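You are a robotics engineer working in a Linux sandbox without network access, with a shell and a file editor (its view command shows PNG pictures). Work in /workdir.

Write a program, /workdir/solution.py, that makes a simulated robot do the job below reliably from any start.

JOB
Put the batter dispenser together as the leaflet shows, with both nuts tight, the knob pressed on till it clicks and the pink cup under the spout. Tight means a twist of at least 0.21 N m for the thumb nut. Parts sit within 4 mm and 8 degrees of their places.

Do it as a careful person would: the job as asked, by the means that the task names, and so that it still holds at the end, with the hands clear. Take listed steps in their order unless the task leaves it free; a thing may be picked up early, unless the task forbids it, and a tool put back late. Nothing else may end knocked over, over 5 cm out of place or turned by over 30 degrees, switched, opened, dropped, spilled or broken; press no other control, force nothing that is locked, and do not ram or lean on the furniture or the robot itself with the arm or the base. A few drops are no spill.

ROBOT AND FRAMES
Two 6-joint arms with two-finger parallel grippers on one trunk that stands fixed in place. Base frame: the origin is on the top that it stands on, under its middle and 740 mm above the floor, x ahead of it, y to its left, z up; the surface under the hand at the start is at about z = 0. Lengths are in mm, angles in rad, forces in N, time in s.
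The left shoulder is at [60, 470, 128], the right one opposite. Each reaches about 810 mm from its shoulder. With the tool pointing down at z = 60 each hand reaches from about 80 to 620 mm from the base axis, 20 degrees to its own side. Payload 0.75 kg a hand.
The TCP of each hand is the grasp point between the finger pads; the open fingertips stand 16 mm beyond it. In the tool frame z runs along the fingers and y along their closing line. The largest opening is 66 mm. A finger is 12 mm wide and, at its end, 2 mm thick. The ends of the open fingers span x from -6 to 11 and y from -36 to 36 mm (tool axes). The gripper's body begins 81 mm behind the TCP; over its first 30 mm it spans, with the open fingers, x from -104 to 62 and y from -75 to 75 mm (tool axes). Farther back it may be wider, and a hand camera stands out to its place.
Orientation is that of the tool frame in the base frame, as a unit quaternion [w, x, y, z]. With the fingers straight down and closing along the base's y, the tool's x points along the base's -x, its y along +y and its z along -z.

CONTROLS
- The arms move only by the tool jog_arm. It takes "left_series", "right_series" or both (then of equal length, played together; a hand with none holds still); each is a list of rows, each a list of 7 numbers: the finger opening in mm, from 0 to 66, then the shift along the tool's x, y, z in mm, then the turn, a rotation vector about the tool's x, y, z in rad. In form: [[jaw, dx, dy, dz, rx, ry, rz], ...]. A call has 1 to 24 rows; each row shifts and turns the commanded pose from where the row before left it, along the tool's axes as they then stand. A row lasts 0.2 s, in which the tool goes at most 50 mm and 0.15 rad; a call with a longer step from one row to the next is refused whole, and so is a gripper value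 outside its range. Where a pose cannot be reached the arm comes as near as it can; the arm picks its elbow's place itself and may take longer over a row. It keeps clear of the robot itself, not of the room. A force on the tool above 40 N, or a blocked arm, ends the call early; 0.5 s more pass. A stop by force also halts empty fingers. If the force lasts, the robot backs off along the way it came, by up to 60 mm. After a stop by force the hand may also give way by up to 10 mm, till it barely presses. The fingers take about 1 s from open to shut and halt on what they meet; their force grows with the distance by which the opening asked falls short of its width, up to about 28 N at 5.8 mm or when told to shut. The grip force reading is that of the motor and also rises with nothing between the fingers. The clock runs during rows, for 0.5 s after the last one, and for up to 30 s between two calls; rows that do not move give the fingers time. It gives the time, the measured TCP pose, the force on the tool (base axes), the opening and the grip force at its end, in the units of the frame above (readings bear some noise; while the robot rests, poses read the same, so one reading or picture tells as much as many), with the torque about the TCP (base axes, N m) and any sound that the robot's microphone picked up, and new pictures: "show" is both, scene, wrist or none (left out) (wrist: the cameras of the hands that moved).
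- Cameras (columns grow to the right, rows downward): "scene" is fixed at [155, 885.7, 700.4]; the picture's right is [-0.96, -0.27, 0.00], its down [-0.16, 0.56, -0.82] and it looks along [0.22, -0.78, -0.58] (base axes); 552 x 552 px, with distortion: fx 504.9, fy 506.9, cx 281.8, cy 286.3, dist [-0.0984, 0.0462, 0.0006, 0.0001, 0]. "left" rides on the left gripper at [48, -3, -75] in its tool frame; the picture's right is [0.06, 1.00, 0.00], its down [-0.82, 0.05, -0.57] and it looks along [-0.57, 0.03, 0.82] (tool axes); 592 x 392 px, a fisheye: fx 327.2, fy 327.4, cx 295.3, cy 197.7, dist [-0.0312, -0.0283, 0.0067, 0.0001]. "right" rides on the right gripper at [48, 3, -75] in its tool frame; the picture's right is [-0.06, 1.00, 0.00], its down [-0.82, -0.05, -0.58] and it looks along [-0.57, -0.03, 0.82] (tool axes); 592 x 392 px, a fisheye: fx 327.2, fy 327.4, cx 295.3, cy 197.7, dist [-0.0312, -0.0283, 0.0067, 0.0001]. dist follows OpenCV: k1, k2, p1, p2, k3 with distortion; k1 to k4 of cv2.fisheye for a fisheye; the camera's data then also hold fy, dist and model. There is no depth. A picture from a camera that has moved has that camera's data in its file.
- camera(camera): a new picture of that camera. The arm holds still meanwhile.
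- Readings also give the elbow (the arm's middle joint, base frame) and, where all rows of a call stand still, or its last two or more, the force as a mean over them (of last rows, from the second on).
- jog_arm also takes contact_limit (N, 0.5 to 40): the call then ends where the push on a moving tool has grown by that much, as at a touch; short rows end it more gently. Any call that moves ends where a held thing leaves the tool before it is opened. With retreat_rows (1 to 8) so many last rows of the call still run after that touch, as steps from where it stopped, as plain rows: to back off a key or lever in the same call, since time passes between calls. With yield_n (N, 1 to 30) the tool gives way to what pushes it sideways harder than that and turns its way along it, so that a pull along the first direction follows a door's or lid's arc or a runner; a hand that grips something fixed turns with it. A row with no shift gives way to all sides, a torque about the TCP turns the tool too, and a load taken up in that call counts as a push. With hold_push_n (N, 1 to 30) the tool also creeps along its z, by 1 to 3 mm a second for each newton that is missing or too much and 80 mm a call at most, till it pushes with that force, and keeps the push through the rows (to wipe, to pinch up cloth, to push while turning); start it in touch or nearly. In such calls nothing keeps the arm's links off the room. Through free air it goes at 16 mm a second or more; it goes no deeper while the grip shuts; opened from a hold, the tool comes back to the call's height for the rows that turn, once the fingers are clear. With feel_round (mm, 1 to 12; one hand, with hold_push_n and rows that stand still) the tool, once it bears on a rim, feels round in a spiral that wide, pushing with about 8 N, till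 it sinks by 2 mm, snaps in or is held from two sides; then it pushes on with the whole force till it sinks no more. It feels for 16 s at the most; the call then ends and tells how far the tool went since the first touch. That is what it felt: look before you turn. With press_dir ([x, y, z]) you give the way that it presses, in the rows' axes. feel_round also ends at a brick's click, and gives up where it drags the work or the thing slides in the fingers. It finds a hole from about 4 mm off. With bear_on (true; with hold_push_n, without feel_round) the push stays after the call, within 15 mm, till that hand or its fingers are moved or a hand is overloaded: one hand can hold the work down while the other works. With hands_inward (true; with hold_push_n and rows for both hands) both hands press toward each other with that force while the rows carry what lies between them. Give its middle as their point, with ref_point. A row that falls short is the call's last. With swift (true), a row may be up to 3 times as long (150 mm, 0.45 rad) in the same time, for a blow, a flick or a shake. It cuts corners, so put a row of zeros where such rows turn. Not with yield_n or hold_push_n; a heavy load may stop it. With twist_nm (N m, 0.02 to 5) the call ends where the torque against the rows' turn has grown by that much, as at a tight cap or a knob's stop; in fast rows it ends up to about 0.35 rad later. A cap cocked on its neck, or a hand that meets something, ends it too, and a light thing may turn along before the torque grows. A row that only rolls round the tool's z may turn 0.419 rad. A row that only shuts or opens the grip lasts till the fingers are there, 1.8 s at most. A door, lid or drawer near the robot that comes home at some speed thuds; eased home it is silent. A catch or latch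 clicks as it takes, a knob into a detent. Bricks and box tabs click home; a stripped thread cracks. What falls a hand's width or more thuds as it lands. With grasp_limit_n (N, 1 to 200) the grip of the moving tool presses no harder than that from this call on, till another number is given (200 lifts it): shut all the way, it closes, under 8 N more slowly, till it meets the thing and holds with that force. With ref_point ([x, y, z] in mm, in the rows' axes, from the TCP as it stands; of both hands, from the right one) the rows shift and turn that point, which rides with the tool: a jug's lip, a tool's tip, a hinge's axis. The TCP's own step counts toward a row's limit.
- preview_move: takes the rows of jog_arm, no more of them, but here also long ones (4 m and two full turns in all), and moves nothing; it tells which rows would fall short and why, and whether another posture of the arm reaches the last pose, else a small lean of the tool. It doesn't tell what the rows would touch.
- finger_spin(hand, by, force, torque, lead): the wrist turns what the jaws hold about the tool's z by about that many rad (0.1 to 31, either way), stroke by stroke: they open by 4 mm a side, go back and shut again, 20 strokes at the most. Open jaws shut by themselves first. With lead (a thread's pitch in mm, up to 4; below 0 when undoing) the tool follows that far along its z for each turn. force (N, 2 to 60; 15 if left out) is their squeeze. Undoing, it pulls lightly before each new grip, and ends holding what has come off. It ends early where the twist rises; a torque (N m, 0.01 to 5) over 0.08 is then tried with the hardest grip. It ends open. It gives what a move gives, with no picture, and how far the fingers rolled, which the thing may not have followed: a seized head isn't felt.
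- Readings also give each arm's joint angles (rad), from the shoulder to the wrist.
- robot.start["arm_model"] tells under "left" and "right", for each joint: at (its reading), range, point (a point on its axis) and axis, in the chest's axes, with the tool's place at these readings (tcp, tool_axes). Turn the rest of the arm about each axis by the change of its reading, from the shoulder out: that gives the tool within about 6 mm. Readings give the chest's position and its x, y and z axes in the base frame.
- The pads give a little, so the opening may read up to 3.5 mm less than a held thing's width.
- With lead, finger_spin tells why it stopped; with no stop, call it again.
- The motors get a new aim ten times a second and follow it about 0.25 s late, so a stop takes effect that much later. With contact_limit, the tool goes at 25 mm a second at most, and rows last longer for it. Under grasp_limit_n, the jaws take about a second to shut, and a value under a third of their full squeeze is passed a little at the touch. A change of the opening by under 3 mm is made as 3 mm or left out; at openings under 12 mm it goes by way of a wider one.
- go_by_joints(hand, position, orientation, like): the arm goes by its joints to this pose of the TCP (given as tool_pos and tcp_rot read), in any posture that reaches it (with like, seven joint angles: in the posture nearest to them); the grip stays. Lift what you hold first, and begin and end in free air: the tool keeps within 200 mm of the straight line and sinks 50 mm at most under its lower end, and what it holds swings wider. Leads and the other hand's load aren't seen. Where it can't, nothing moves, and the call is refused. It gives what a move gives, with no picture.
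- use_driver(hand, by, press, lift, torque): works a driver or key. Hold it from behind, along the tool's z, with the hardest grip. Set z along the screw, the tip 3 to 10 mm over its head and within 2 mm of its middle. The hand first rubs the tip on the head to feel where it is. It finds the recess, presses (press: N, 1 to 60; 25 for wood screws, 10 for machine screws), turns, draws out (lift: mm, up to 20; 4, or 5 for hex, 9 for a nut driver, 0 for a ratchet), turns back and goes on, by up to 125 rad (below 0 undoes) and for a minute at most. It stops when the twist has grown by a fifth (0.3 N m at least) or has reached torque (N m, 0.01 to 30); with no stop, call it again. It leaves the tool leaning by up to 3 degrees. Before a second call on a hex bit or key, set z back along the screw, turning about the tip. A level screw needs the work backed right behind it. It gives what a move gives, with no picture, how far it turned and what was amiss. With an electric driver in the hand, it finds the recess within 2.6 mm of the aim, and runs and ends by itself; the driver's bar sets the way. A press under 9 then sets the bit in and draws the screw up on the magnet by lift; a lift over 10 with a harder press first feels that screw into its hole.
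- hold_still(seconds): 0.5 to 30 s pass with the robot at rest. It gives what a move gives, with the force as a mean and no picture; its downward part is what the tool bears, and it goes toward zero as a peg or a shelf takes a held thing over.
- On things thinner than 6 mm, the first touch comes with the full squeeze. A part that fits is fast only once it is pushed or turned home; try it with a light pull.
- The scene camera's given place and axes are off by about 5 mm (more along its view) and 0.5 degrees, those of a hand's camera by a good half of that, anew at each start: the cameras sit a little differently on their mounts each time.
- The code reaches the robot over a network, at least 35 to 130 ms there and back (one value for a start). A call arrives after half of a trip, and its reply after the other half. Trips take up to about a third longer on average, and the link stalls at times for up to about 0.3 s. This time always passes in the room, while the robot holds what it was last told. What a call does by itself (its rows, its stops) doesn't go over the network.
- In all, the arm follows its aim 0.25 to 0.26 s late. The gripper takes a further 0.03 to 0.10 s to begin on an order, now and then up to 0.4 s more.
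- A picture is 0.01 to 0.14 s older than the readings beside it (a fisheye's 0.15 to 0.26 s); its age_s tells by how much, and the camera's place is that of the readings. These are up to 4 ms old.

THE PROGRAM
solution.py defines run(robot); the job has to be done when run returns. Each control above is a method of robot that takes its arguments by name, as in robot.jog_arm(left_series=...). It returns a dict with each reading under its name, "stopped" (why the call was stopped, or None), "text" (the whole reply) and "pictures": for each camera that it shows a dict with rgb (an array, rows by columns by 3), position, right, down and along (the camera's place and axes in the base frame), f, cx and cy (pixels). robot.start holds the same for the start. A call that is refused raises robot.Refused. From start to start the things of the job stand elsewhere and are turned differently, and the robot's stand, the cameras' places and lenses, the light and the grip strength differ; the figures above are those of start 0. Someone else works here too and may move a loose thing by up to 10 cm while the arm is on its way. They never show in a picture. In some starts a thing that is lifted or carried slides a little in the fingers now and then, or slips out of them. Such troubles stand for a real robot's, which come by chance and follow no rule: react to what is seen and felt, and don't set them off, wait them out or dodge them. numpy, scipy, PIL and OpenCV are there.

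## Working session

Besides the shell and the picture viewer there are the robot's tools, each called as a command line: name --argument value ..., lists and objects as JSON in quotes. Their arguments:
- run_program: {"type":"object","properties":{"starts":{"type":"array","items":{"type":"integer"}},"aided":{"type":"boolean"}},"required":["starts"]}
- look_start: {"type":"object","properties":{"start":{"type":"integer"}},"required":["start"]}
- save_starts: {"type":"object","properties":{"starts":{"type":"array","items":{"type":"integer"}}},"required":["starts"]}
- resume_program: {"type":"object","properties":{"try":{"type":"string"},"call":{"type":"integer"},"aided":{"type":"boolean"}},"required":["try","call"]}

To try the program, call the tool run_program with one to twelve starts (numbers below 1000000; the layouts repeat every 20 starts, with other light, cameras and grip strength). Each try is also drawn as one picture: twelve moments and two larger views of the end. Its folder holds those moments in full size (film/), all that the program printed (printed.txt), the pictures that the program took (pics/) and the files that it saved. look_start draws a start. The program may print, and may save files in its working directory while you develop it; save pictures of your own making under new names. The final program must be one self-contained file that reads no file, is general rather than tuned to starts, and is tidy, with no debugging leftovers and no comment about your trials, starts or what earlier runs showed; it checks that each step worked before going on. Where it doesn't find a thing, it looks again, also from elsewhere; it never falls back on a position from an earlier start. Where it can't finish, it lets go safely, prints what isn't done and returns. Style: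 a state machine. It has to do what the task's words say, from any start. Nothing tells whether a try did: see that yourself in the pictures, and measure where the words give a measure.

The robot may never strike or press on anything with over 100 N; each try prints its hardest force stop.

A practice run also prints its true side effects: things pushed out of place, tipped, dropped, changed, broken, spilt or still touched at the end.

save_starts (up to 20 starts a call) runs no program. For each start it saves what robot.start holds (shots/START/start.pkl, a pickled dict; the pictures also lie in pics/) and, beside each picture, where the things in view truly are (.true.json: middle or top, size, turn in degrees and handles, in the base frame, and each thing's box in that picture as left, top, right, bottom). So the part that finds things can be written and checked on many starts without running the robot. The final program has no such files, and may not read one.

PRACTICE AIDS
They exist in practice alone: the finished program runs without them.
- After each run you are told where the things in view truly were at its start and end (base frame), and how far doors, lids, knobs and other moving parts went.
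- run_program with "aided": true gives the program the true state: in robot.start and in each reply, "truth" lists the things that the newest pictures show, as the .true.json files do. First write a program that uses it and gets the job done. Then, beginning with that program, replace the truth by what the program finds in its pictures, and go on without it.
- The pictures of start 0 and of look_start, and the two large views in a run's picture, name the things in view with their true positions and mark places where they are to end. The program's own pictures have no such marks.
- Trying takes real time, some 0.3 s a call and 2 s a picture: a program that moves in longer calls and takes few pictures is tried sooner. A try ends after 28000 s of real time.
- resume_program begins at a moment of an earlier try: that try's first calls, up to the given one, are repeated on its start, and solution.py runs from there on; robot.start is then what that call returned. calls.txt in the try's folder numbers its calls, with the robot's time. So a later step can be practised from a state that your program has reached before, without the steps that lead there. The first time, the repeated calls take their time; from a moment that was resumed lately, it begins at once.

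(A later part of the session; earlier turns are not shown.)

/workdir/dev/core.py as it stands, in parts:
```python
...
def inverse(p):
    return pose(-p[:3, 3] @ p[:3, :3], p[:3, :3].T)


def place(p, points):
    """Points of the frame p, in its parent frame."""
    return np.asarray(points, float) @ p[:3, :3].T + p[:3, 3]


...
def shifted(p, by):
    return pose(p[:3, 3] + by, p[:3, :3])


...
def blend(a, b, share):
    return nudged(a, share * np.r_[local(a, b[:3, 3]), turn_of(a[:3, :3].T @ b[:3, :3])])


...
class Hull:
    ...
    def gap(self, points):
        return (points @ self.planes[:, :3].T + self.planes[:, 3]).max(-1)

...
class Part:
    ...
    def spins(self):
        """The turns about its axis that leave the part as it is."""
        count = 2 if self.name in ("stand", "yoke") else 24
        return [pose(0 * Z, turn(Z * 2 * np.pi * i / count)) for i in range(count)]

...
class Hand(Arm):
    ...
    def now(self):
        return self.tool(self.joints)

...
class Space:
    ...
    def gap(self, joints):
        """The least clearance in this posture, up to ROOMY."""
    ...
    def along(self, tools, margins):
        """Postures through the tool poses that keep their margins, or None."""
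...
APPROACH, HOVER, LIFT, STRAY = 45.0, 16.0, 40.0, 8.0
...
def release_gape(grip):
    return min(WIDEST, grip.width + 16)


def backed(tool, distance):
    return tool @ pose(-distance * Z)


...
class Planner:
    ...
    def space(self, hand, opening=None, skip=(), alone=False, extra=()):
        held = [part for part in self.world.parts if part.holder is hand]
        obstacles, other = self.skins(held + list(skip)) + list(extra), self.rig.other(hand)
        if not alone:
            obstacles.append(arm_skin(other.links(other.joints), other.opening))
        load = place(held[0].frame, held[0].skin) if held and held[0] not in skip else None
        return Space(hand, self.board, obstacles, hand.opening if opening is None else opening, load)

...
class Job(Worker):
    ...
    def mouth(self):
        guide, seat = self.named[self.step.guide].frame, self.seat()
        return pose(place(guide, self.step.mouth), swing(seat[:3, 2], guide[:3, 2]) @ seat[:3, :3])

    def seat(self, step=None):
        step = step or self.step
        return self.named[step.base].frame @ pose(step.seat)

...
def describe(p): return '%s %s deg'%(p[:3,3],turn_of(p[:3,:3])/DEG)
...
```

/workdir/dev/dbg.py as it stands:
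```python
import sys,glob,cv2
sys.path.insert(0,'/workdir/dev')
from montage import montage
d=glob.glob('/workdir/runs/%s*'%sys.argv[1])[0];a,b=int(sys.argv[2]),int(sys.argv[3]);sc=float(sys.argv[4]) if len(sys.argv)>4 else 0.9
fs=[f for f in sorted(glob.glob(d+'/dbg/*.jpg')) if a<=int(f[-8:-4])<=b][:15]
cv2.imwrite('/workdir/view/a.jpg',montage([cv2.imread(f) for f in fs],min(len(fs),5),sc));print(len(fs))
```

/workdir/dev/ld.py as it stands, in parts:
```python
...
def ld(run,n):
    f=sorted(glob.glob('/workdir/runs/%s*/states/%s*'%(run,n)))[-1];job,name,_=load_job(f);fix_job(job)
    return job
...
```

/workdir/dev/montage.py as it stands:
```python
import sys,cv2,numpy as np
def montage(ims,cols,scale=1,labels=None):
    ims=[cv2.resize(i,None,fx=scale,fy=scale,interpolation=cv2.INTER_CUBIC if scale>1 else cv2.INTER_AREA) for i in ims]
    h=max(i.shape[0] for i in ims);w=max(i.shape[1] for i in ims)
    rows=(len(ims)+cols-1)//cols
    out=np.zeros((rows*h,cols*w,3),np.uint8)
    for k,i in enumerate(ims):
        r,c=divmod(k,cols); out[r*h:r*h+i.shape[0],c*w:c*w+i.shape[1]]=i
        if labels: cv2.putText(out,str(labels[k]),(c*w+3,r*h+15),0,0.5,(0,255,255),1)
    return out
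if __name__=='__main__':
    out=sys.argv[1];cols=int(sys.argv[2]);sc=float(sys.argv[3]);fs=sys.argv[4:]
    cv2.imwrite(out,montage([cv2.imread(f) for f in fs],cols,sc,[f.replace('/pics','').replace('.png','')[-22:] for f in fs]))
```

View /workdir/runs/055_start1104/film.png

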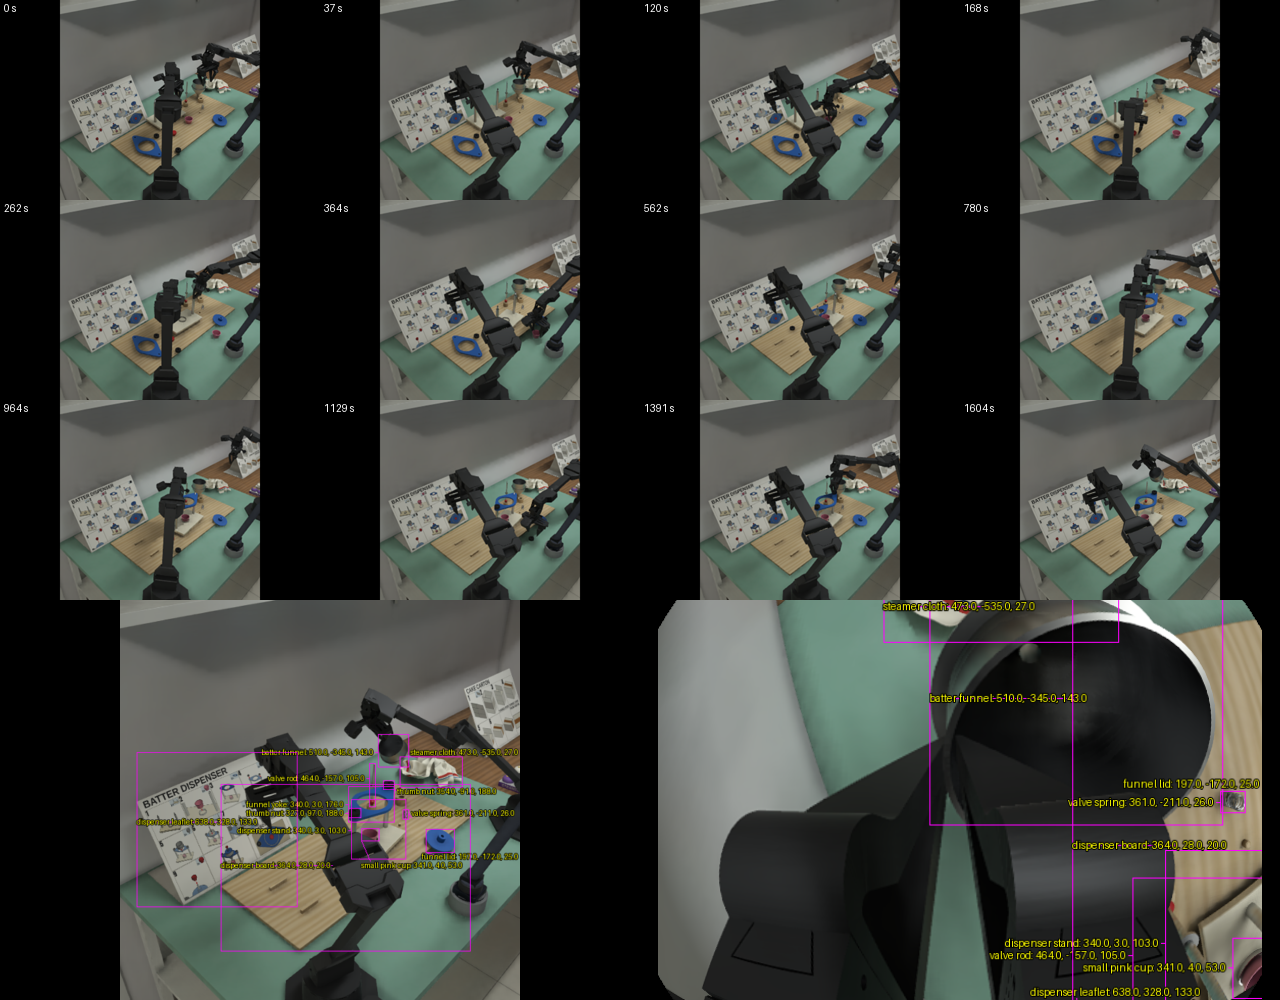

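```bash
cd /workdir; awk '$1>=799' runs/055_start1104/log.txt | cut -c1-220 | grep -v "^ *$" | tail -120; ls runs/055_start1104/states | tail -20
```

```text
 863 1330    board [367.8  24.5  -0. ] [ 0.  -0.  -0.2] deg (np.float64(0.7945627083867658), 3899)
 863 1333    follow stand 5 0.8 3154 [ 90.  75.  84.  82. 100.  87.   0.  79.  80.  77.  72.  82.  66.  92.  92.   0.  72.  89.  52.  60.  67.  67.   0.  46.   0.  58.   0.  63.  67.  62.  79.   0.  62.   0.  68.   0.  8
 863 1335       lid bonus 0.18 support 0.81 1053 [ 199.2 -174.7   25.1] tilt 16
 863 1335       lid bonus 0.18 support 0.81 1050 [ 199.3 -174.7   25.2] tilt 16
 863 1335       lid bonus 0.18 support 0.81 1049 [ 199.3 -174.7   25.2] tilt 16
 863 1336       lid bonus 0.13 support 0.53 1044 [ 200.6 -175.1   24.9] tilt 11
 863 1336       lid bonus 0.13 support 0.37 1406 [ 203.1 -174.5   13.2] tilt 168
 863 1338       funnel bonus 0.12 support 0.75 1868 [ 504.  -356.    43.6] tilt 57
 863 1339       funnel bonus 0.12 support 0.75 1876 [ 504.1 -356.    43.6] tilt 57
 863 1339       funnel bonus 0.05 support 0.31 1650 [ 516.6 -321.5   82.5] tilt 168
 863 1340       funnel bonus 0.04 support 0.26 1703 [ 515.2 -315.1   80.9] tilt 180
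 863 1340       funnel bonus 0.04 support 0.29 1749 [ 543.4 -339.3   38.6] tilt 58
 863 1340 STATE next_step the funnel in the yoke
 867 1351       funnel bonus 0.00 support 0.84 747 [ 503.5 -356.6   44.7] tilt 57
 867 1351 STATE assess the funnel in the yoke
 867 1351 STATE choose_grasp the funnel in the yoke
 867 1351 plan right 0.38 pitch 30 None
 867 1351 STATE pick the funnel in the yoke
 870 1356    follow funnel 5 0.82 368 [82.]
 874 1359    follow funnel 5 0.81 423 [81.]
 879 1362    grip opening 3.1
 881 1368    follow funnel 5 0.23 393 [23.]
 881 1368    follow funnel 24 0.24 400 [24.]
 881 1368 TROUBLE the funnel has slipped 
 881 1368 STATE recover the funnel in the yoke
 883 1372       funnel bonus -0.12 support 0.17 254 [ 522.7 -304.5   80.9] tilt 14
 883 1372       funnel bonus -0.10 support 0.22 282 [ 522.5 -318.    77.1] tilt 16
 883 1372       funnel bonus -0.07 support 0.30 367 [ 519.5 -331.5   80.2] tilt 25
 883 1372       funnel bonus -0.05 support 0.84 365 [ 511.9 -348.    83.6] tilt 38
 883 1372       funnel bonus -0.02 support 0.36 365 [ 509.  -352.4   91.4] tilt 47
 883 1372       funnel bonus -0.00 support 0.28 405 [ 503.8 -355.4  101.8] tilt 59
 883 1372       funnel bonus -0.02 support 0.16 397 [ 497.2 -360.8  115.9] tilt 70
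 883 1372       funnel bonus -0.05 support 0.08 398 [ 494.7 -364.7  129.7] tilt 81
 883 1372       funnel bonus -0.07 support 0.26 293 [ 490.1 -362.7  142.9] tilt 94
 883 1373       funnel bonus -0.10 support 0.13 367 [ 491.3 -363.4  157.8] tilt 104
 883 1373       funnel bonus -0.12 support 0.07 388 [ 490.2 -357.7  169.9] tilt 116
 883 1373       funnel bonus -0.04 support 0.12 256 [ 487.3 -342.4  119.5] tilt 57
 883 1373       funnel bonus -0.02 support 0.22 403 [ 498.2 -349.2  105.6] tilt 57
 883 1373       funnel bonus -0.02 support 0.22 406 [ 510.  -356.6  100.5] tilt 59
 883 1373       funnel bonus -0.04 support 0.12 382 [ 521.5 -369.5  100.3] tilt 65
 883 1373 STATE try_again the funnel in the yoke
 883 1373 STATE put_down the funnel in the yoke
 883 1373 TROUBLE a pose is out of reach 
 883 1373 STATE recover the funnel in the yoke
 885 1377       funnel bonus -0.12 support 0.11 227 [ 536.9 -282.5  101.8] tilt 29
 885 1377       funnel bonus -0.10 support 0.21 229 [ 529.3 -296.8   99.4] tilt 19
 885 1377       funnel bonus -0.07 support 0.30 255 [ 523.1 -310.2  101.1] tilt 15
 885 1377       funnel bonus -0.05 support 0.29 304 [ 518.7 -324.1   98.2] tilt 18
 885 1377       funnel bonus -0.02 support 0.38 367 [ 517.2 -336.2  103. ] tilt 28
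 885 1377       funnel bonus -0.00 support 0.89 359 [ 511.4 -348.1  109.3] tilt 38
 885 1377       funnel bonus -0.02 support 0.23 362 [ 508.6 -357.3  119.8] tilt 48
 885 1377       funnel bonus -0.05 support 0.16 368 [ 504.4 -363.3  129.4] tilt 61
 885 1377       funnel bonus -0.07 support 0.11 358 [ 498.  -370.2  145.4] tilt 72
 885 1377       funnel bonus -0.10 support 0.09 378 [ 492.4 -372.1  160.1] tilt 84
 885 1377       funnel bonus -0.12 support 0.17 162 [ 490.4 -371.2  175.8] tilt 95
 885 1377       funnel bonus -0.04 support 0.25 361 [ 490.7 -330.5  119. ] tilt 36
 885 1378       funnel bonus -0.02 support 0.31 338 [ 505.1 -343.   115. ] tilt 36
 885 1378       funnel bonus -0.02 support 0.31 344 [ 518.9 -352.9  105.3] tilt 42
 885 1378       funnel bonus -0.04 support 0.16 349 [ 538.1 -360.8  107.7] tilt 49
 885 1378 STATE try_again the funnel in the yoke
 885 1378 STATE put_down the funnel in the yoke
 885 1378 TROUBLE a pose is out of reach 
 885 1378 STATE recover the funnel in the yoke
 887 1381       funnel bonus -0.12 support 0.15 230 [ 537.5 -284.7  125.9] tilt 28
 887 1381       funnel bonus -0.10 support 0.16 238 [ 529.4 -298.5  125. ] tilt 20
 887 1381       funnel bonus -0.07 support 0.29 262 [ 521.4 -309.7  124.6] tilt 15
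 887 1381       funnel bonus -0.05 support 0.32 310 [ 521.  -324.4  123.1] tilt 18
 887 1381       funnel bonus -0.02 support 0.26 362 [ 517.1 -338.5  125.5] tilt 28
 887 1381       funnel bonus -0.00 support 0.91 360 [ 512.9 -349.5  133.6] tilt 38
 887 1381       funnel bonus -0.02 support 0.25 360 [ 509.9 -358.7  143.8] tilt 48
 887 1381       funnel bonus -0.05 support 0.17 363 [ 505.4 -365.7  155.1] tilt 63
 887 1382       funnel bonus -0.07 support 0.10 355 [ 498.1 -371.9  171. ] tilt 73
 887 1382       funnel bonus -0.10 support 0.10 378 [ 494.4 -373.6  185.5] tilt 85
 887 1382       funnel bonus -0.12 support 0.19 159 [ 491.9 -371.9  200.4] tilt 95
 887 1382       funnel bonus -0.04 support 0.25 360 [ 491.6 -332.4  144.3] tilt 37
 887 1382       funnel bonus -0.02 support 0.33 339 [ 506.9 -345.1  137.7] tilt 37
 887 1382       funnel bonus -0.02 support 0.31 350 [ 519.9 -354.5  130.1] tilt 43
 887 1382       funnel bonus -0.04 support 0.17 358 [ 540.1 -363.   131.5] tilt 50
 887 1382 STATE try_again the funnel in the yoke
 887 1382 STATE put_down the funnel in the yoke
 887 1382 TROUBLE a pose is out of reach 
 887 1382 STATE recover the funnel in the yoke
 889 1385       funnel bonus -0.12 support 0.26 243 [ 534.9 -285.3  138.4] tilt 30
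 889 1385       funnel bonus -0.10 support 0.22 228 [ 530.7 -296.8  135.2] tilt 19
 889 1385       funnel bonus -0.07 support 0.22 264 [ 523.7 -310.5  137.4] tilt 15
 889 1385       funnel bonus -0.05 support 0.24 282 [ 521.2 -322.3  134.2] tilt 17
 889 1385       funnel bonus -0.02 support 0.33 365 [ 517.3 -336.6  138.4] tilt 28
 889 1385       funnel bonus -0.00 support 0.88 359 [ 512.7 -348.1  144.7] tilt 38
 889 1385       funnel bonus -0.02 support 0.24 360 [ 509.7 -357.3  154.9] tilt 48
 889 1385       funnel bonus -0.05 support 0.17 364 [ 505.1 -364.4  166.1] tilt 63
 889 1385       funnel bonus -0.07 support 0.12 360 [ 496.3 -371.1  180.9] tilt 72
 889 1385       funnel bonus -0.10 support 0.07 364 [ 493.3 -372.5  196.7] tilt 84
 889 1385       funnel bonus -0.12 support 0.19 155 [ 491.  -371.4  211.8] tilt 95
 889 1386       funnel bonus -0.04 support 0.24 363 [ 491.4 -330.7  154.7] tilt 36
 889 1386       funnel bonus -0.02 support 0.30 337 [ 506.4 -344.2  147.9] tilt 37
 889 1386       funnel bonus -0.02 support 0.30 349 [ 519.6 -353.2  140.8] tilt 42
 889 1386       funnel bonus -0.04 support 0.15 359 [ 539.  -361.2  143.3] tilt 50
 889 1386 STATE try_again the funnel in the yoke
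 889 1386 STATE put_down the funnel in the yoke
 889 1386 TROUBLE a pose is out of reach 
 889 1386 STATE recover the funnel in the yoke
 890 1388       funnel bonus -0.12 support 0.12 224 [ 537.7 -283.   136.8] tilt 28
 890 1388       funnel bonus -0.10 support 0.24 229 [ 530.7 -296.8  134.9] tilt 19
 890 1388       funnel bonus -0.07 support 0.23 266 [ 523.5 -310.6  137.4] tilt 15
 890 1388       funnel bonus -0.05 support 0.31 313 [ 521.2 -323.2  134.2] tilt 18
 890 1388       funnel bonus -0.02 support 0.28 362 [ 517.3 -336.9  136.7] tilt 27
 890 1388       funnel bonus -0.00 support 0.89 361 [ 512.8 -348.1  144.6] tilt 38
 890 1388       funnel bonus -0.02 support 0.25 360 [ 509.9 -357.4  154.8] tilt 48
 890 1388       funnel bonus -0.05 support 0.18 363 [ 505.3 -364.1  165.8] tilt 62
 890 1388       funnel bonus -0.07 support 0.14 360 [ 496.3 -370.9  180.7] tilt 72
 890 1389       funnel bonus -0.10 support 0.08 370 [ 493.6 -372.3  196.1] tilt 84
 890 1389       funnel bonus -0.12 support 0.20 168 [ 491.2 -371.   211.1] tilt 96
 890 1389       funnel bonus -0.04 support 0.25 362 [ 491.7 -330.8  154.8] tilt 36
 890 1389       funnel bonus -0.02 support 0.32 337 [ 506.7 -344.4  147.1] tilt 36
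 890 1389       funnel bonus -0.02 support 0.30 351 [ 519.8 -353.   141.1] tilt 42
 890 1389       funnel bonus -0.04 support 0.18 359 [ 539.8 -361.8  142. ] tilt 50
 890 1389 STATE try_again the funnel in the yoke
 890 1389 STATE put_down the funnel in the yoke
 890 1389 TROUBLE a pose is out of reach 
 890 1389 STATE recover the funnel in the yoke
0863_next_step.pkl
0867_assess.pkl
0867_choose_grasp.pkl
0867_pick.pkl
0881_recover.pkl
0883_put_down.pkl
0883_recover.pkl
0883_try_again.pkl
0885_put_down.pkl
0885_recover.pkl
0885_try_again.pkl
0887_put_down.pkl
0887_recover.pkl
0887_try_again.pkl
0889_put_down.pkl
0889_recover.pkl
0889_try_again.pkl
0890_put_down.pkl
0890_recover.pkl
0890_try_again.pkl
```

```bash
cd /workdir; grep -n -B12 -A6 "stopped: None" runs/055_start1038/log.txt | cut -c1-400; sed -n 100,220p src/70_hand.py
```

```text
289- 401  661    grip opening 30.0
290- 403  664    follow nut 5 0.74 128 [74.]
291- 403  664    in hand [-1.7  0.1 19.1] [ -69.4 -165.5   -0.1] deg
292- 403  664 STATE put_by the second nut tight
293- 406  675    follow nut 5 0.68 128 [68. 57.]
294- 406  675    follow nut 24 0.72 128 [72. 58.]
295- 409  679      lower h 4.5 push -0.0 off [-0.  -1.3] [-1.1  8.  -0.9]
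296- 410  680      lower h 3.7 push 2.1 off [-0.4 -2.4] [ 0.2 -0.9  1.6]
297- 411  680      lower h -0.2 push 1.8 off [-1.   0.6] [-1.1  1.8  0.6]
298- 412  681      lower h -0.8 push 4.0 off [-1.   0.9] [-0.9  5.1  3.6]
299- 414  683 STATE next_step the second nut tight
300- 415  688   <jog_arm> None left hand out of reach, approached as far as the arm can: row 15 (row 15: the arm can't take that pose from this posture; short by 5.0 mm and 0.017 rad)
301: 415  688 TROUBLE a move was stopped: None 
302- 415  688 STATE recover the second nut tight
303- 415  688 STATE survey the second nut tight
304- 443  722    board [364.6 -22.8  -0.1] [ 0.   0.  -0.1] deg (np.float64(0.8165555945282357), 2851)
305- 443  725    follow stand 5 0.86 2542 [ 92.  82.  91.  89.  96.  92.  79.  84.  86.  78.  87.  84.  52.  76. 100.  67.   0.  55.  57.  72.  70.  81. 100.  70.  93.  93.  90.  90.  90.  94.  96.  97.  91.  96. 100.  98.  89.  72.  67.
306-  86.  93.  87.   0.   0.   0.   0.   0.   0.  83.  69.  83.  89.  89.  73.  93.  67.  88.  81.  89.  84.]
307- 443  726 STATE next_step the second nut tight
            return self.path_through([tool])[0]
        at, slope = place(self.now(), point), self.jacobian(self.joints)[:, :3]
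        slope, miss = slope[:3] - skew(at) @ slope[3:], place(tool, point) - at
        step = np.r_[np.linalg.lstsq(slope[:, :2], miss, rcond=None)[0], 0]
        if norm(miss - slope @ step) > ease:
            step = np.linalg.solve(slope, miss)
        trifling = (norm(slope.T * LEVEL_FIRST) * abs(step) < 0.3) & (step * self.slack()[:3] < 0)
        return self.joints + np.r_[step * ~trifling, 0, 0, 0]


class Rig:
    """Moves the hands and takes the pictures."""

    def __init__(self, robot, world):
        self.robot, self.world, self.clicks = robot, world, 0
        self.hands = self.left, self.right = Hand("left", 1), Hand("right", -1)
        self.note(robot.start)
        for hand in self.hands:
            hand.command = hand.joints
            world.enter(hand, hand.SPREAD)

    def other(self, hand):
        return self.right if hand is self.left else self.left

    def note(self, reply):
        for hand in self.hands:
            hand.note(reply)

    def jog(self, series, **options):
        try:
            reply = self.robot.jog_arm(**{hand.name + "_series": np.asarray(rows).tolist() for hand, rows in series.items()}, **options)
        except self.robot.Refused as refusal:
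            raise Trouble("a move was refused: %s" % refusal) from None
        self.note(reply)
        self.clicks += any(line.startswith("heard") and ("snap" in line or "click" in line) for line in reply["text"].splitlines())
        return reply

    def postures(self):
        return {hand: hand.joints for hand in self.hands}

    def openings(self):
        return {hand: hand.opening for hand in self.hands}

    def picture(self, hand):
        picture = self.robot.camera(camera=hand.name)["pictures"][hand.name]
        tool = camera_pose(picture) @ inverse(hand.nominal_mount)
        hand.joints = hand.read_posture(hand.joints, tool[:3, 3], tool[:3, :3], (0.05, 0.0001))
        self.world.loosen(hand, hand.UNREST)
        return View(picture, hand, self.postures(), self.openings())

    def play(self, tracks, stride=35.0, rest=1, **options):
        """Runs the hands' commands through their tracks of joint commands, in step with each other."""
        dense = {hand: [hand.command] for hand in tracks}
        for goals in zip(*tracks.values()):
            lines = {hand: np.linspace(dense[hand][-1], goal, 9) for hand, goal in zip(tracks, goals)}
            rows = np.vstack([hand.rows(commands) for hand, commands in lines.items()])
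            count = int(8.5 * max(norm(rows[:, 1:4]).max() / stride, norm(rows[:, 4:]).max() / 0.12)) + 1
            for hand, commands in lines.items():
                dense[hand].extend(np.linspace(commands[0], commands[-1], count + 1)[1:])
        dense = {hand: np.array(commands + commands[-1:] * rest) for hand, commands in dense.items()}
        for first in range(0, max(map(len, dense.values())) - 1, 24):
            parts = {hand: commands[first:first + 25] for hand, commands in dense.items()}
            reply = self.jog({hand: hand.rows(part) for hand, part in parts.items()}, **options)
            for hand, part in parts.items():
                hand.command = hand.posture_near(hand.tool(part[-1], False), hand.joints, False, -1)
            if reply["stopped"] or any(travel(hand.command, hand.joints) > 120 for hand in tracks):
                self.resync(*tracks)
                raise Trouble("a move was stopped: %s" % reply["stopped"])

    def resync(self, *hands):
        for hand in hands:
            hand.command, hand.drift = hand.joints, np.zeros(6)

    def move(self, paths, stride=35.0, free=True):
        """Takes the hands along their paths of postures, which have the same length."""
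        before = {hand: ([hand.joints] + list(path))[-2] for hand, path in paths.items()}
        self.play({hand: hand.commands(path) for hand, path in paths.items()}, stride, 1 if stride > 14 else 2)
        for hand, path in paths.items():
            hand.learn(path[-1] - before[hand], before[hand], free)

    def settle(self, hand, tool, point=0 * Z, tolerance=0.8, tilt=0.02, tries=8):
        """Creeps up on a near pose, unless something holds the hand back; returns the distance that is left."""
        for left in range(tries, -1, -1):
            miss = norm((place(tool, point) - place(hand.now(), point)) * LEVEL_FIRST)
            leaning = norm(turn_of(tool[:3, :3] @ hand.now()[:3, :3].T)) > tilt
            log("     STRAIN", hand.strain(point), left, tries) if norm(hand.strain(point)) > 4.5 else None
            if not left or (miss < tolerance and not leaning) or (left < tries - 1 and norm(hand.strain(point)) > 7):
                return miss
            self.move({hand: [hand.correction(tool, point, tilt if left > tries // 2 else 3 * tilt)]}, 12)

    def glide(self, hand, tool, stride=15.0):
        """Goes straight to a near pose."""
        start = hand.now()
        count = int(norm(tool[:3, 3] - start[:3, 3]) / 40) + 1
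        self.move({hand: hand.path_through(blend(start, tool, (i + 1) / count) for i in range(count))}, stride)

    def relax(self, *hands):
        """Sets each command to the middle of its dead band, so that the hands give way evenly."""
        self.play({hand: [hand.command - hand.slack()] for hand in hands}, 12)

    def roll(self, hand, angle):
        """Turns the last joint alone, clockwise as the hand sees it."""
        count = int(abs(angle) / 0.35) + 1
        reply = self.jog({hand: [[hand.jaw, 0, 0, 0, 0, 0, angle / count]] * count + [[hand.jaw, 0, 0, 0, 0, 0, 0]] * 2})
        hand.command = hand.command - np.eye(6)[5] * hand.side * angle
        if reply["stopped"]:
            self.resync(hand)
            raise Trouble("a turn was stopped: %s" % reply["stopped"])

    def push(self, hand, force, rows, **options):
        """Presses straight down with a force while so many rows pass."""
        down = -hand.now()[2, :3]
        self.jog({hand: [[hand.jaw, 0, 0, 0, 0, 0, 0]] * rows}, hold_push_n=force, press_dir=down.tolist(), **options)
        self.resync(hand)

    def set_jaws(self, hands, opening, force=200):
        for hand in hands:
            hand.jaw, hand.last_gape = opening, hand.jaw or hand.last_gape
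        self.play({hand: [hand.command] for hand in hands}, rest=6 if force < 20 else 4, grasp_limit_n=force)
```

```bash
cd /workdir; cat dev/cover.py; cat dev/ld.py; sed -n 1,75p src/60_world.py; cat dev/stub_drop.py
```

```text
exec(open('/workdir/dev/ld.py').read())
import time
core.log=lambda *a:0
TILTS=dict(nut=[0,180,38,90,90],knob=[0,180,90,75],cup=[0,180,78,78],funnel=[66,66,180],spring=[90],lid=[0,17,180,150],rod=[90],yoke=[0])
def scenes(name):
    out=[]
    for run in ('048_start1063','048_start1014','048_start1081','048_start1004'):
        for f in sorted(glob.glob('/workdir/runs/%s/states/*choose_grasp*'%run)):
            j=load_job(f)[0];fix_job(j)
            if j.step.name==name: out.append(j);break
    return out
def sample_pose(j,rng,touch):
    p=j.part;B=j.board.frame
    T=cKDTree(np.vstack(j.planner.skins([p])+FIXTURES[:-1]));pts=T.data[T.data[:,2]>1]
    onb=(abs(local(B,pts)[:,:2])<BOARD_HALF-3).all(1)&(pts[:,2]<13);T=cKDTree(pts[~onb])
    while True:
        R=turn(Z*rng.uniform(0,6.3))@turn(Y*rng.choice(TILTS[p.name])*DEG);s=j.stand.frame[:3,3]*[1,1,0]+rng.normal(0,[130,200,0])
        way=turn(Z*rng.uniform(0,6.3))@X;h=float(j.finder.floor(s))
        def ok(s):
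            x,y,_=local(B,s);at=resting(p,s+h*Z,R);sk=place(at,p.skin)
            return -420<x<370 and -420<y<580 and float(j.finder.floor(s))==h and (j.finder.floor(sk)<=h).all() and T.query(sk[sk[:,2]>h+2])[0].min()>2.5 and not (x>170 and y>70) and norm(abs(s-60*X)-470*Y)>105 and norm(s)>60
        if not ok(s): continue
        if touch:
            for k in range(100):
                if not ok(s+2*way): break
                s=s+2*way
            x,y,_=local(B,s)
            if k==99 or j.finder.floor(s+2*way)<h or not(-415<x<365 and -415<y<575): continue
        return resting(p,s+h*Z,R)
def one(a):
    name,seed=a;rng=np.random.default_rng(seed);J=scenes(name);out=[]
    for i in range(N):
        j=J[i%len(J)];touch=i//len(J)%2;at=sample_pose(j,rng,touch);j.world.put(j.part,at,spread(1,1,.01));t=time.time()
        picks=[p for e in ends(j.part,at) for p in j.planner.picks(j.part,e,ANY_PITCH)]
        out.append((touch,len(picks)>0,local(j.board.frame,j.part.centre()).round(),round(lean(at)/DEG),local(j.stand.frame,j.part.centre()).round(),time.time()-t))
    return name,out
if __name__=='__main__':
    N=int(sys.argv[1])
    from multiprocessing import Pool
    for name,out in Pool(2).imap(one,[(n,1) for n in (sys.argv[2:] or TILTS)]):
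        print(name,'free %.2f touching %.2f  %.1fs'%(np.mean([o[1] for o in out if not o[0]]),np.mean([o[1] for o in out if o[0]]),np.mean([o[5] for o in out])))
        print('    ',' '.join('%s(%d,%d,%d|%d)'%('ft'[o[0]],*o[2],o[3]) for o in out if not o[1]),flush=True)
import sys,glob,os,pickle
sys.path.insert(0,'/workdir/dev');os.chdir('/tmp')
import core
from core import *
core.log=lambda *a:print(*a)
def ld(run,n):
    f=sorted(glob.glob('/workdir/runs/%s*/states/%s*'%(run,n)))[-1];job,name,_=load_job(f);fix_job(job)
    return job
def big(j,v,parts,c,s=5,H=270):
    im=cv2.resize((255*(v.rgb[...,::-1]/255.)**0.55).astype(np.uint8),None,fx=s,fy=s,interpolation=cv2.INTER_CUBIC)
    for q in parts:
        P,uv,n=j.world.visible(v,q)
        if len(P):
            r,g=v.edges(uv,n,1);ok=(abs(r)<0.9)&(g>3)
            for u,o in zip((uv+.5)*s-.5,ok): cv2.circle(im,tuple(int(x) for x in np.round(u*16)),20,(0,255,0) if o else (0,0,255),-1,cv2.LINE_AA,4)
    x,y=(np.clip(v.project(c),0,[591,391])*s).astype(int);pad=cv2.copyMakeBorder(im,H,H,H,H,0)
    return pad[y:y+2*H,x:x+2*H][::-1,::-1]
import json
def pic_views(rig,folder,a=1,b=1e9,opening=66.):
    out=[]
    for f in sorted(glob.glob(folder+'/pics/*.json'),key=lambda f:int(os.path.basename(f).split('_')[0])):
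        n,h=os.path.basename(f)[:-5].split('_');n=int(n)
        if h=='scene' or not a<=n<=b: continue
        p=json.load(open(f));p['rgb']=cv2.imread(f[:-5]+'.png')[...,::-1].copy();hand=getattr(rig,h)
        tool=camera_pose(p)@inverse(hand.nominal_mount)
        q=min(hand.postures(tool,False) ,key=discomfort)
        q=hand.read_posture(q,tool[:3,3],tool[:3,:3],(0.05,0.0001))
        v=View(p,hand,{hand:q,rig.other(hand):rig.other(hand).home},{h:opening for h in rig.hands});v.n=n;out.append(v)
    return out
# ------------------------------------------------------------------------ the world

SEEN, PROPPED_SEEN, CLEARLY_SEEN = 0.47, 0.55, 0.72


def spread(across, up, tilt, spin=0.0):
    return np.array([across, across, up, tilt, tilt, spin]) + 1e-4


class Part:
    """A rigid thing. Its frame is given in the world, or in the tool of the arm that holds it."""

    def __init__(self, name):
        self.name, self.solids, self.grip = name, SOLIDS[name](), GRIPS.get(name, [None])[0]
        self.skin = np.vstack([solid.skin(5 if self.grip else 12) for solid in self.solids])
        self.middle = (self.skin.min(0) + self.skin.max(0)) / 2
        self.reach = norm(self.skin - self.middle).max()
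        self.frame, self.holder, self.held_solids = None, None, self.solids

    def shape(self):
        return self.solids if self.holder is None else self.held_solids

    def glints(self):
        """A loose spring is known by its texture rather than by its outline."""
        return self.name == "spring" and self.holder is None

    def least_support(self):
        """How much of its outline has to lie on edges where it is expected; a black nut and a loose spring show less."""
        return SEEN - 0.09 * (self.name == "nut" or self.glints())

    def absorb(self, step):
        self.frame = nudged(self.frame @ pose(self.middle), step) @ pose(-self.middle)

    def pose_at(self, joints):
        return self.frame if self.holder is None else self.holder.tool(joints[self.holder]) @ self.frame

    def centre(self):
        return place(self.frame, self.middle)

    def spins(self):
        """The turns about its axis that leave the part as it is."""
        count = 2 if self.name in ("stand", "yoke") else 24
        return [pose(0 * Z, turn(Z * 2 * np.pi * i / count)) for i in range(count)]

    def hides(self, at, points, eye):
        points, eye = local(at, points), local(at, eye)
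        way = unit(points - eye)
        near = norm(np.cross(way, self.middle - eye)) < self.reach
        hidden = np.zeros(len(points), bool)
        if near.any():
            hidden[near] = np.any([solid.hides(points[near], eye) for solid in self.shape()], 0)
        return hidden

    def outline(self, at, eye, spacing):
        """Points, spacing rad apart, and tangents of the outline that the part does not hide itself."""
        step = spacing * max(norm(local(at, eye) - self.middle), 60)
        points, tangents = joined([solid.outline(local(at, eye), step) for solid in self.shape()])
        points, tangents = place(at, points), tangents @ at[:3, :3].T
        shown = ~self.hides(at, points, eye)
        return points[shown], tangents[shown]


class World:
    """Kalman filter over the arms' corrections and the parts' poses."""

    def __init__(self):
        self.slots, self.covariance, self.parts = {}, np.zeros((0, 0)), []

    def enter(self, item, spread):
        """Gives an item of the state a fresh uncertainty, a vector of spreads or a covariance."""
        size = len(self.covariance)
        if item not in self.slots:
            self.slots[item] = np.arange(size, size + len(spread))
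            self.covariance = np.pad(self.covariance, (0, len(spread)))
        self.covariance[self.slots[item]] = self.covariance[:, self.slots[item]] = 0
import sys;sys.path.insert(0,'/workdir/dev')
from core import *
def run(robot):
    arm_drops(4)
    dev_run(robot,lambda j,s:j.counts['troubles',len(j.mounted)]>4)
```

```bash
cd /workdir; cat > /tmp/t1.py <<'E'
exec(open('/workdir/dev/ld.py').read())
j=ld('055_start1104','0883_try_again');p=j.part
print('plan hold',describe(j.plan.hold), j.plan.hold[:3,:3].round(2))
h=inverse(p.frame);print('now hold',h.round(2))
print('hand',p.holder.now().round(2))
print('origin',j.origin.round(2))
sp=j.planner.space(p.holder,release_gape(p.grip),[p],True,[place(j.seat(),p.skin)])
for spin in p.spins():
    last=j.seat()@spin@h;first=j.mouth()@spin@h
    tools=[shifted(first, HOVER * Z), blend(first, last, 0.5), backed(last, APPROACH), last]
    path=sp.along(tools,-100)
    print(last[2,:3].round(2),path and [round(sp.gap(q),1) for q in path])
E
python3 /tmp/t1.py; grep -n "" runs/055_start1104/log.txt | awk '$2>=799 && $2<=822' | cut -c1-200 | tail -40; python3 dev/dbg.py 055_start1104 812 884 
```

```text
plan hold [  9.2  43.4 130.9] [-168.8   22.2   45.2] deg [[ 0.8 -0.3 -0.5]
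 [-0.2 -1.   0.1]
 [-0.5 -0.  -0.9]]
now hold [[  1.   -0.2  -0.1   8.8]
 [ -0.2  -1.    0.   42.8]
 [ -0.1   0.   -1.  136.8]
 [  0.    0.    0.    1. ]]
hand [[  -0.4   -0.9    0.   554.1]
 [  -0.8    0.3   -0.5 -317.2]
 [   0.5   -0.2   -0.9  146.8]
 [   0.     0.     0.     1. ]]
origin [[  -0.1    1.     0.1  494.2]
 [  -0.5   -0.2    0.8 -412.6]
 [   0.8   -0.     0.5    8.3]
 [   0.     0.     0.     1. ]]
[-0.1  0.  -1. ] None
[-0.1  0.  -1. ] None
[-0.1  0.  -1. ] None
[-0.1  0.  -1. ] None
[-0.1  0.  -1. ] None
[-0.1  0.  -1. ] None
[-0.1  0.  -1. ] None
[-0.1  0.  -1. ] None
[-0.1  0.  -1. ] None
[-0.1  0.  -1. ] None
[-0.1  0.  -1. ] None
[-0.1  0.  -1. ] None
[-0.1  0.  -1. ] None
[-0.1  0.  -1. ] None
[-0.1  0.  -1. ] None
[-0.1  0.  -1. ] None
[-0.1  0.  -1. ] None
[-0.1  0.  -1. ] None
[-0.1  0.  -1. ] None
[-0.1  0.  -1. ] None
[-0.1  0.  -1. ] None
[-0.1  0.  -1. ] None
[-0.1  0.  -1. ] None
[-0.1  0.  -1. ] None
586: 803 1266       funnel bonus 0.00 support 0.86 1246 [ 467.8 -299.7   81.2] tilt 0
587: 803 1266 STATE assess the funnel in the yoke
588: 803 1266 STATE choose_grasp the funnel in the yoke
589: 803 1267 plan right 0.20 pitch 30 None
590: 803 1267 STATE pick the funnel in the yoke
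591: 806 1271    follow funnel 5 0.84 358 [84.]
592: 811 1275    follow funnel 5 0.78 418 [78.]
593: 817 1278    grip opening 2.9
594: 818 1281   <jog_arm> stopped in row 7 (right hand): the held thing left the tool; the commanded pose is now the measured one stopped in row 7 (right hand): the held thing left the tool; the comma
595: 818 1281 TROUBLE a move was stopped: stopped in row 7 (right hand): the held thing left the tool; the commanded pose is now the measured one 
596: 818 1281 STATE recover the funnel in the yoke
597: 820 1283 STATE survey the funnel in the yoke
10
```

```bash
cd /workdir; for r in runs/0[3-5]*_start*; do s=${r##*start}; if [ -f $r/log.txt ] && { [ $((s%10)) = 0 ]; }; then echo "== $r"; awk '/STATE choose_grasp the funnel/{f=1} f&&/plan |in hand|TROUBLE|bonus -?0.[0-9]* support 0.[6-9]|follow funnel/{print} /STATE insert the funnel/{f=0}' $r/log.txt | cut -c1-150 | head -14; fi; done
```

```text
== runs/031_start40
== runs/032_start60
== runs/032_start70
== runs/033_start80
 498  822 plan right 0.52 pitch 30 None
 501  825    follow funnel 5 0.79 368 [79.]
 505  827    follow funnel 5 0.76 406 [76.]
 512  831    follow funnel 5 0.53 326 [53.]
 512  831    follow funnel 24 0.58 327 [58.]
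 512  831    in hand [ 63.   42.2 113.8] [-173.6   -0.5   43.9] deg
 517  844    follow funnel 5 0.51 765 [ 44.  57. 100.  92.]
 517  844    follow funnel 24 0.57 773 [ 49.  65. 100.  94.]
 517  844    in hand [ 60.1  40.7 116.5] [-173.3   -0.3   42.5] deg
== runs/033_start90
 441  711 plan right 3.02 pitch 90 [369.6 -76.4  20.6]
 444  715    follow funnel 5 0.75 476 [75.]
 447  717    follow funnel 5 0.78 467 [78.]
 456  724    follow funnel 5 0.48 106 [48.]
 456  724    follow funnel 24 0.52 106 [52.]
 456  724    in hand [22.2 -0.3  9.5] [-120.   -15.8  118.5] deg
 459  733    follow funnel 5 0.55 105 [55. 58.]
 459  734    follow funnel 24 0.54 104 [54. 58.]
 472  750       funnel bonus 0.00 support 0.80 1031 [425.4 -46.2  48.1] tilt 65
 472  750 plan left 1.59 pitch 40 None
 475  754    follow funnel 5 0.92 360 [92.]
 478  756    follow funnel 5 0.95 368 [95.]
 491  763    follow funnel 5 0.48 221 [48.]
 491  764    follow funnel 24 0.94 222 [94.]
== runs/037_start140
 551  906 plan right 0.52 pitch 30 None
 554  911    follow funnel 5 0.84 376 [84.]
 559  914    follow funnel 5 0.75 402 [75.]
 567  922    follow funnel 5 0.75 362 [75.]
 567  922    in hand [ 65.1  44.9 114.5] [-169.3  -22.9   45.8] deg
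 572  934    follow funnel 5 0.76 591 [ 80.  70. 100.  97.]
 572  934    in hand [ 65.5  44.3 114.7] [-169.2  -22.8   45.6] deg
== runs/037_start150
== runs/038_start170
== runs/039_start170
== runs/046_start190
 607  880 plan right 3.24 pitch 90 [  37.8 -197.     8.9]
 611  886    follow funnel 5 0.75 425 [75.]
 616  890    follow funnel 5 0.76 447 [76.]
 623  896    follow funnel 5 0.51 102 [51.]
 623  896    follow funnel 24 0.62 103 [62.]
 623  896    in hand [21.4 -0.5 11.9] [-121.6  -15.1  117.2] deg
 626  905    follow funnel 5 0.47 103 [ 47. 100.]
 626  906    follow funnel 24 0.46 103 [ 46. 100.]
 640  918       funnel bonus 0.00 support 0.69 1081 [  98.9 -194.2   36. ] tilt 65
 640  920       funnel bonus 0.00 support 0.73 1082 [  98.8 -194.1   36.3] tilt 66
 640  920       funnel bonus 0.00 support 0.73 1085 [  98.8 -194.    36.4] tilt 66
 640  920       funnel bonus 0.00 support 0.70 1086 [  98.9 -194.1   36.1] tilt 65
 640  920       funnel bonus 0.00 support 0.66 1081 [  99.1 -194.1   35.9] tilt 65
 640  920       funnel bonus 0.00 support 0.67 1081 [  99.1 -194.3   35.7] tilt 65
== runs/047_start200
 639  988 plan right 0.53 pitch 30 None
 642  993    follow funnel 5 0.73 399 [73.]
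 645  995    follow funnel 5 0.7 439 [70.]
 645  995    follow funnel 24 0.78 440 [78.]
 653 1001    follow funnel 5 0.43 395 [43.]
 653 1002    follow funnel 24 0.51 398 [51.]
 653 1002    in hand [ 62.6  44.5 112.8] [-169.4  -23.5   43.6] deg
 658 1016    follow funnel 5 0.84 661 [ 86.  80. 100.  96.]
 658 1016    in hand [ 65.   46.2 112.2] [-169.5  -23.9   46.3] deg
== runs/048_start1010
 605  934 plan right 3.28 pitch 90 [  38.3 -197.5    8.8]
 609  939    follow funnel 5 0.77 426 [77.]
 613  941    follow funnel 5 0.82 433 [82.]
 620  947    follow funnel 5 0.62 96 [62.]
 620  947    follow funnel 24 0.64 96 [64.]
 620  947    in hand [22.2 -0.2  8.7] [-120.3  -15.6  117.9] deg
 623  956    follow funnel 5 0.56 96 [56. 83.]
 623  956    follow funnel 24 0.56 96 [56. 83.]
 633  963 TROUBLE a move was stopped: stopped in row 1 (right hand): the force on the tool passed its limit at 48 N (the readings are from after the s
 667 1003       funnel bonus 0.00 support 0.83 1043 [ 101.1 -195.    36.3] tilt 65
 667 1004 plan right 0.37 pitch 30 None
 670 1008    follow funnel 5 0.88 384 [88.]
 674 1010    follow funnel 5 0.78 408 [78.]
 681 1015    follow funnel 5 0.4 379 [40.]
```

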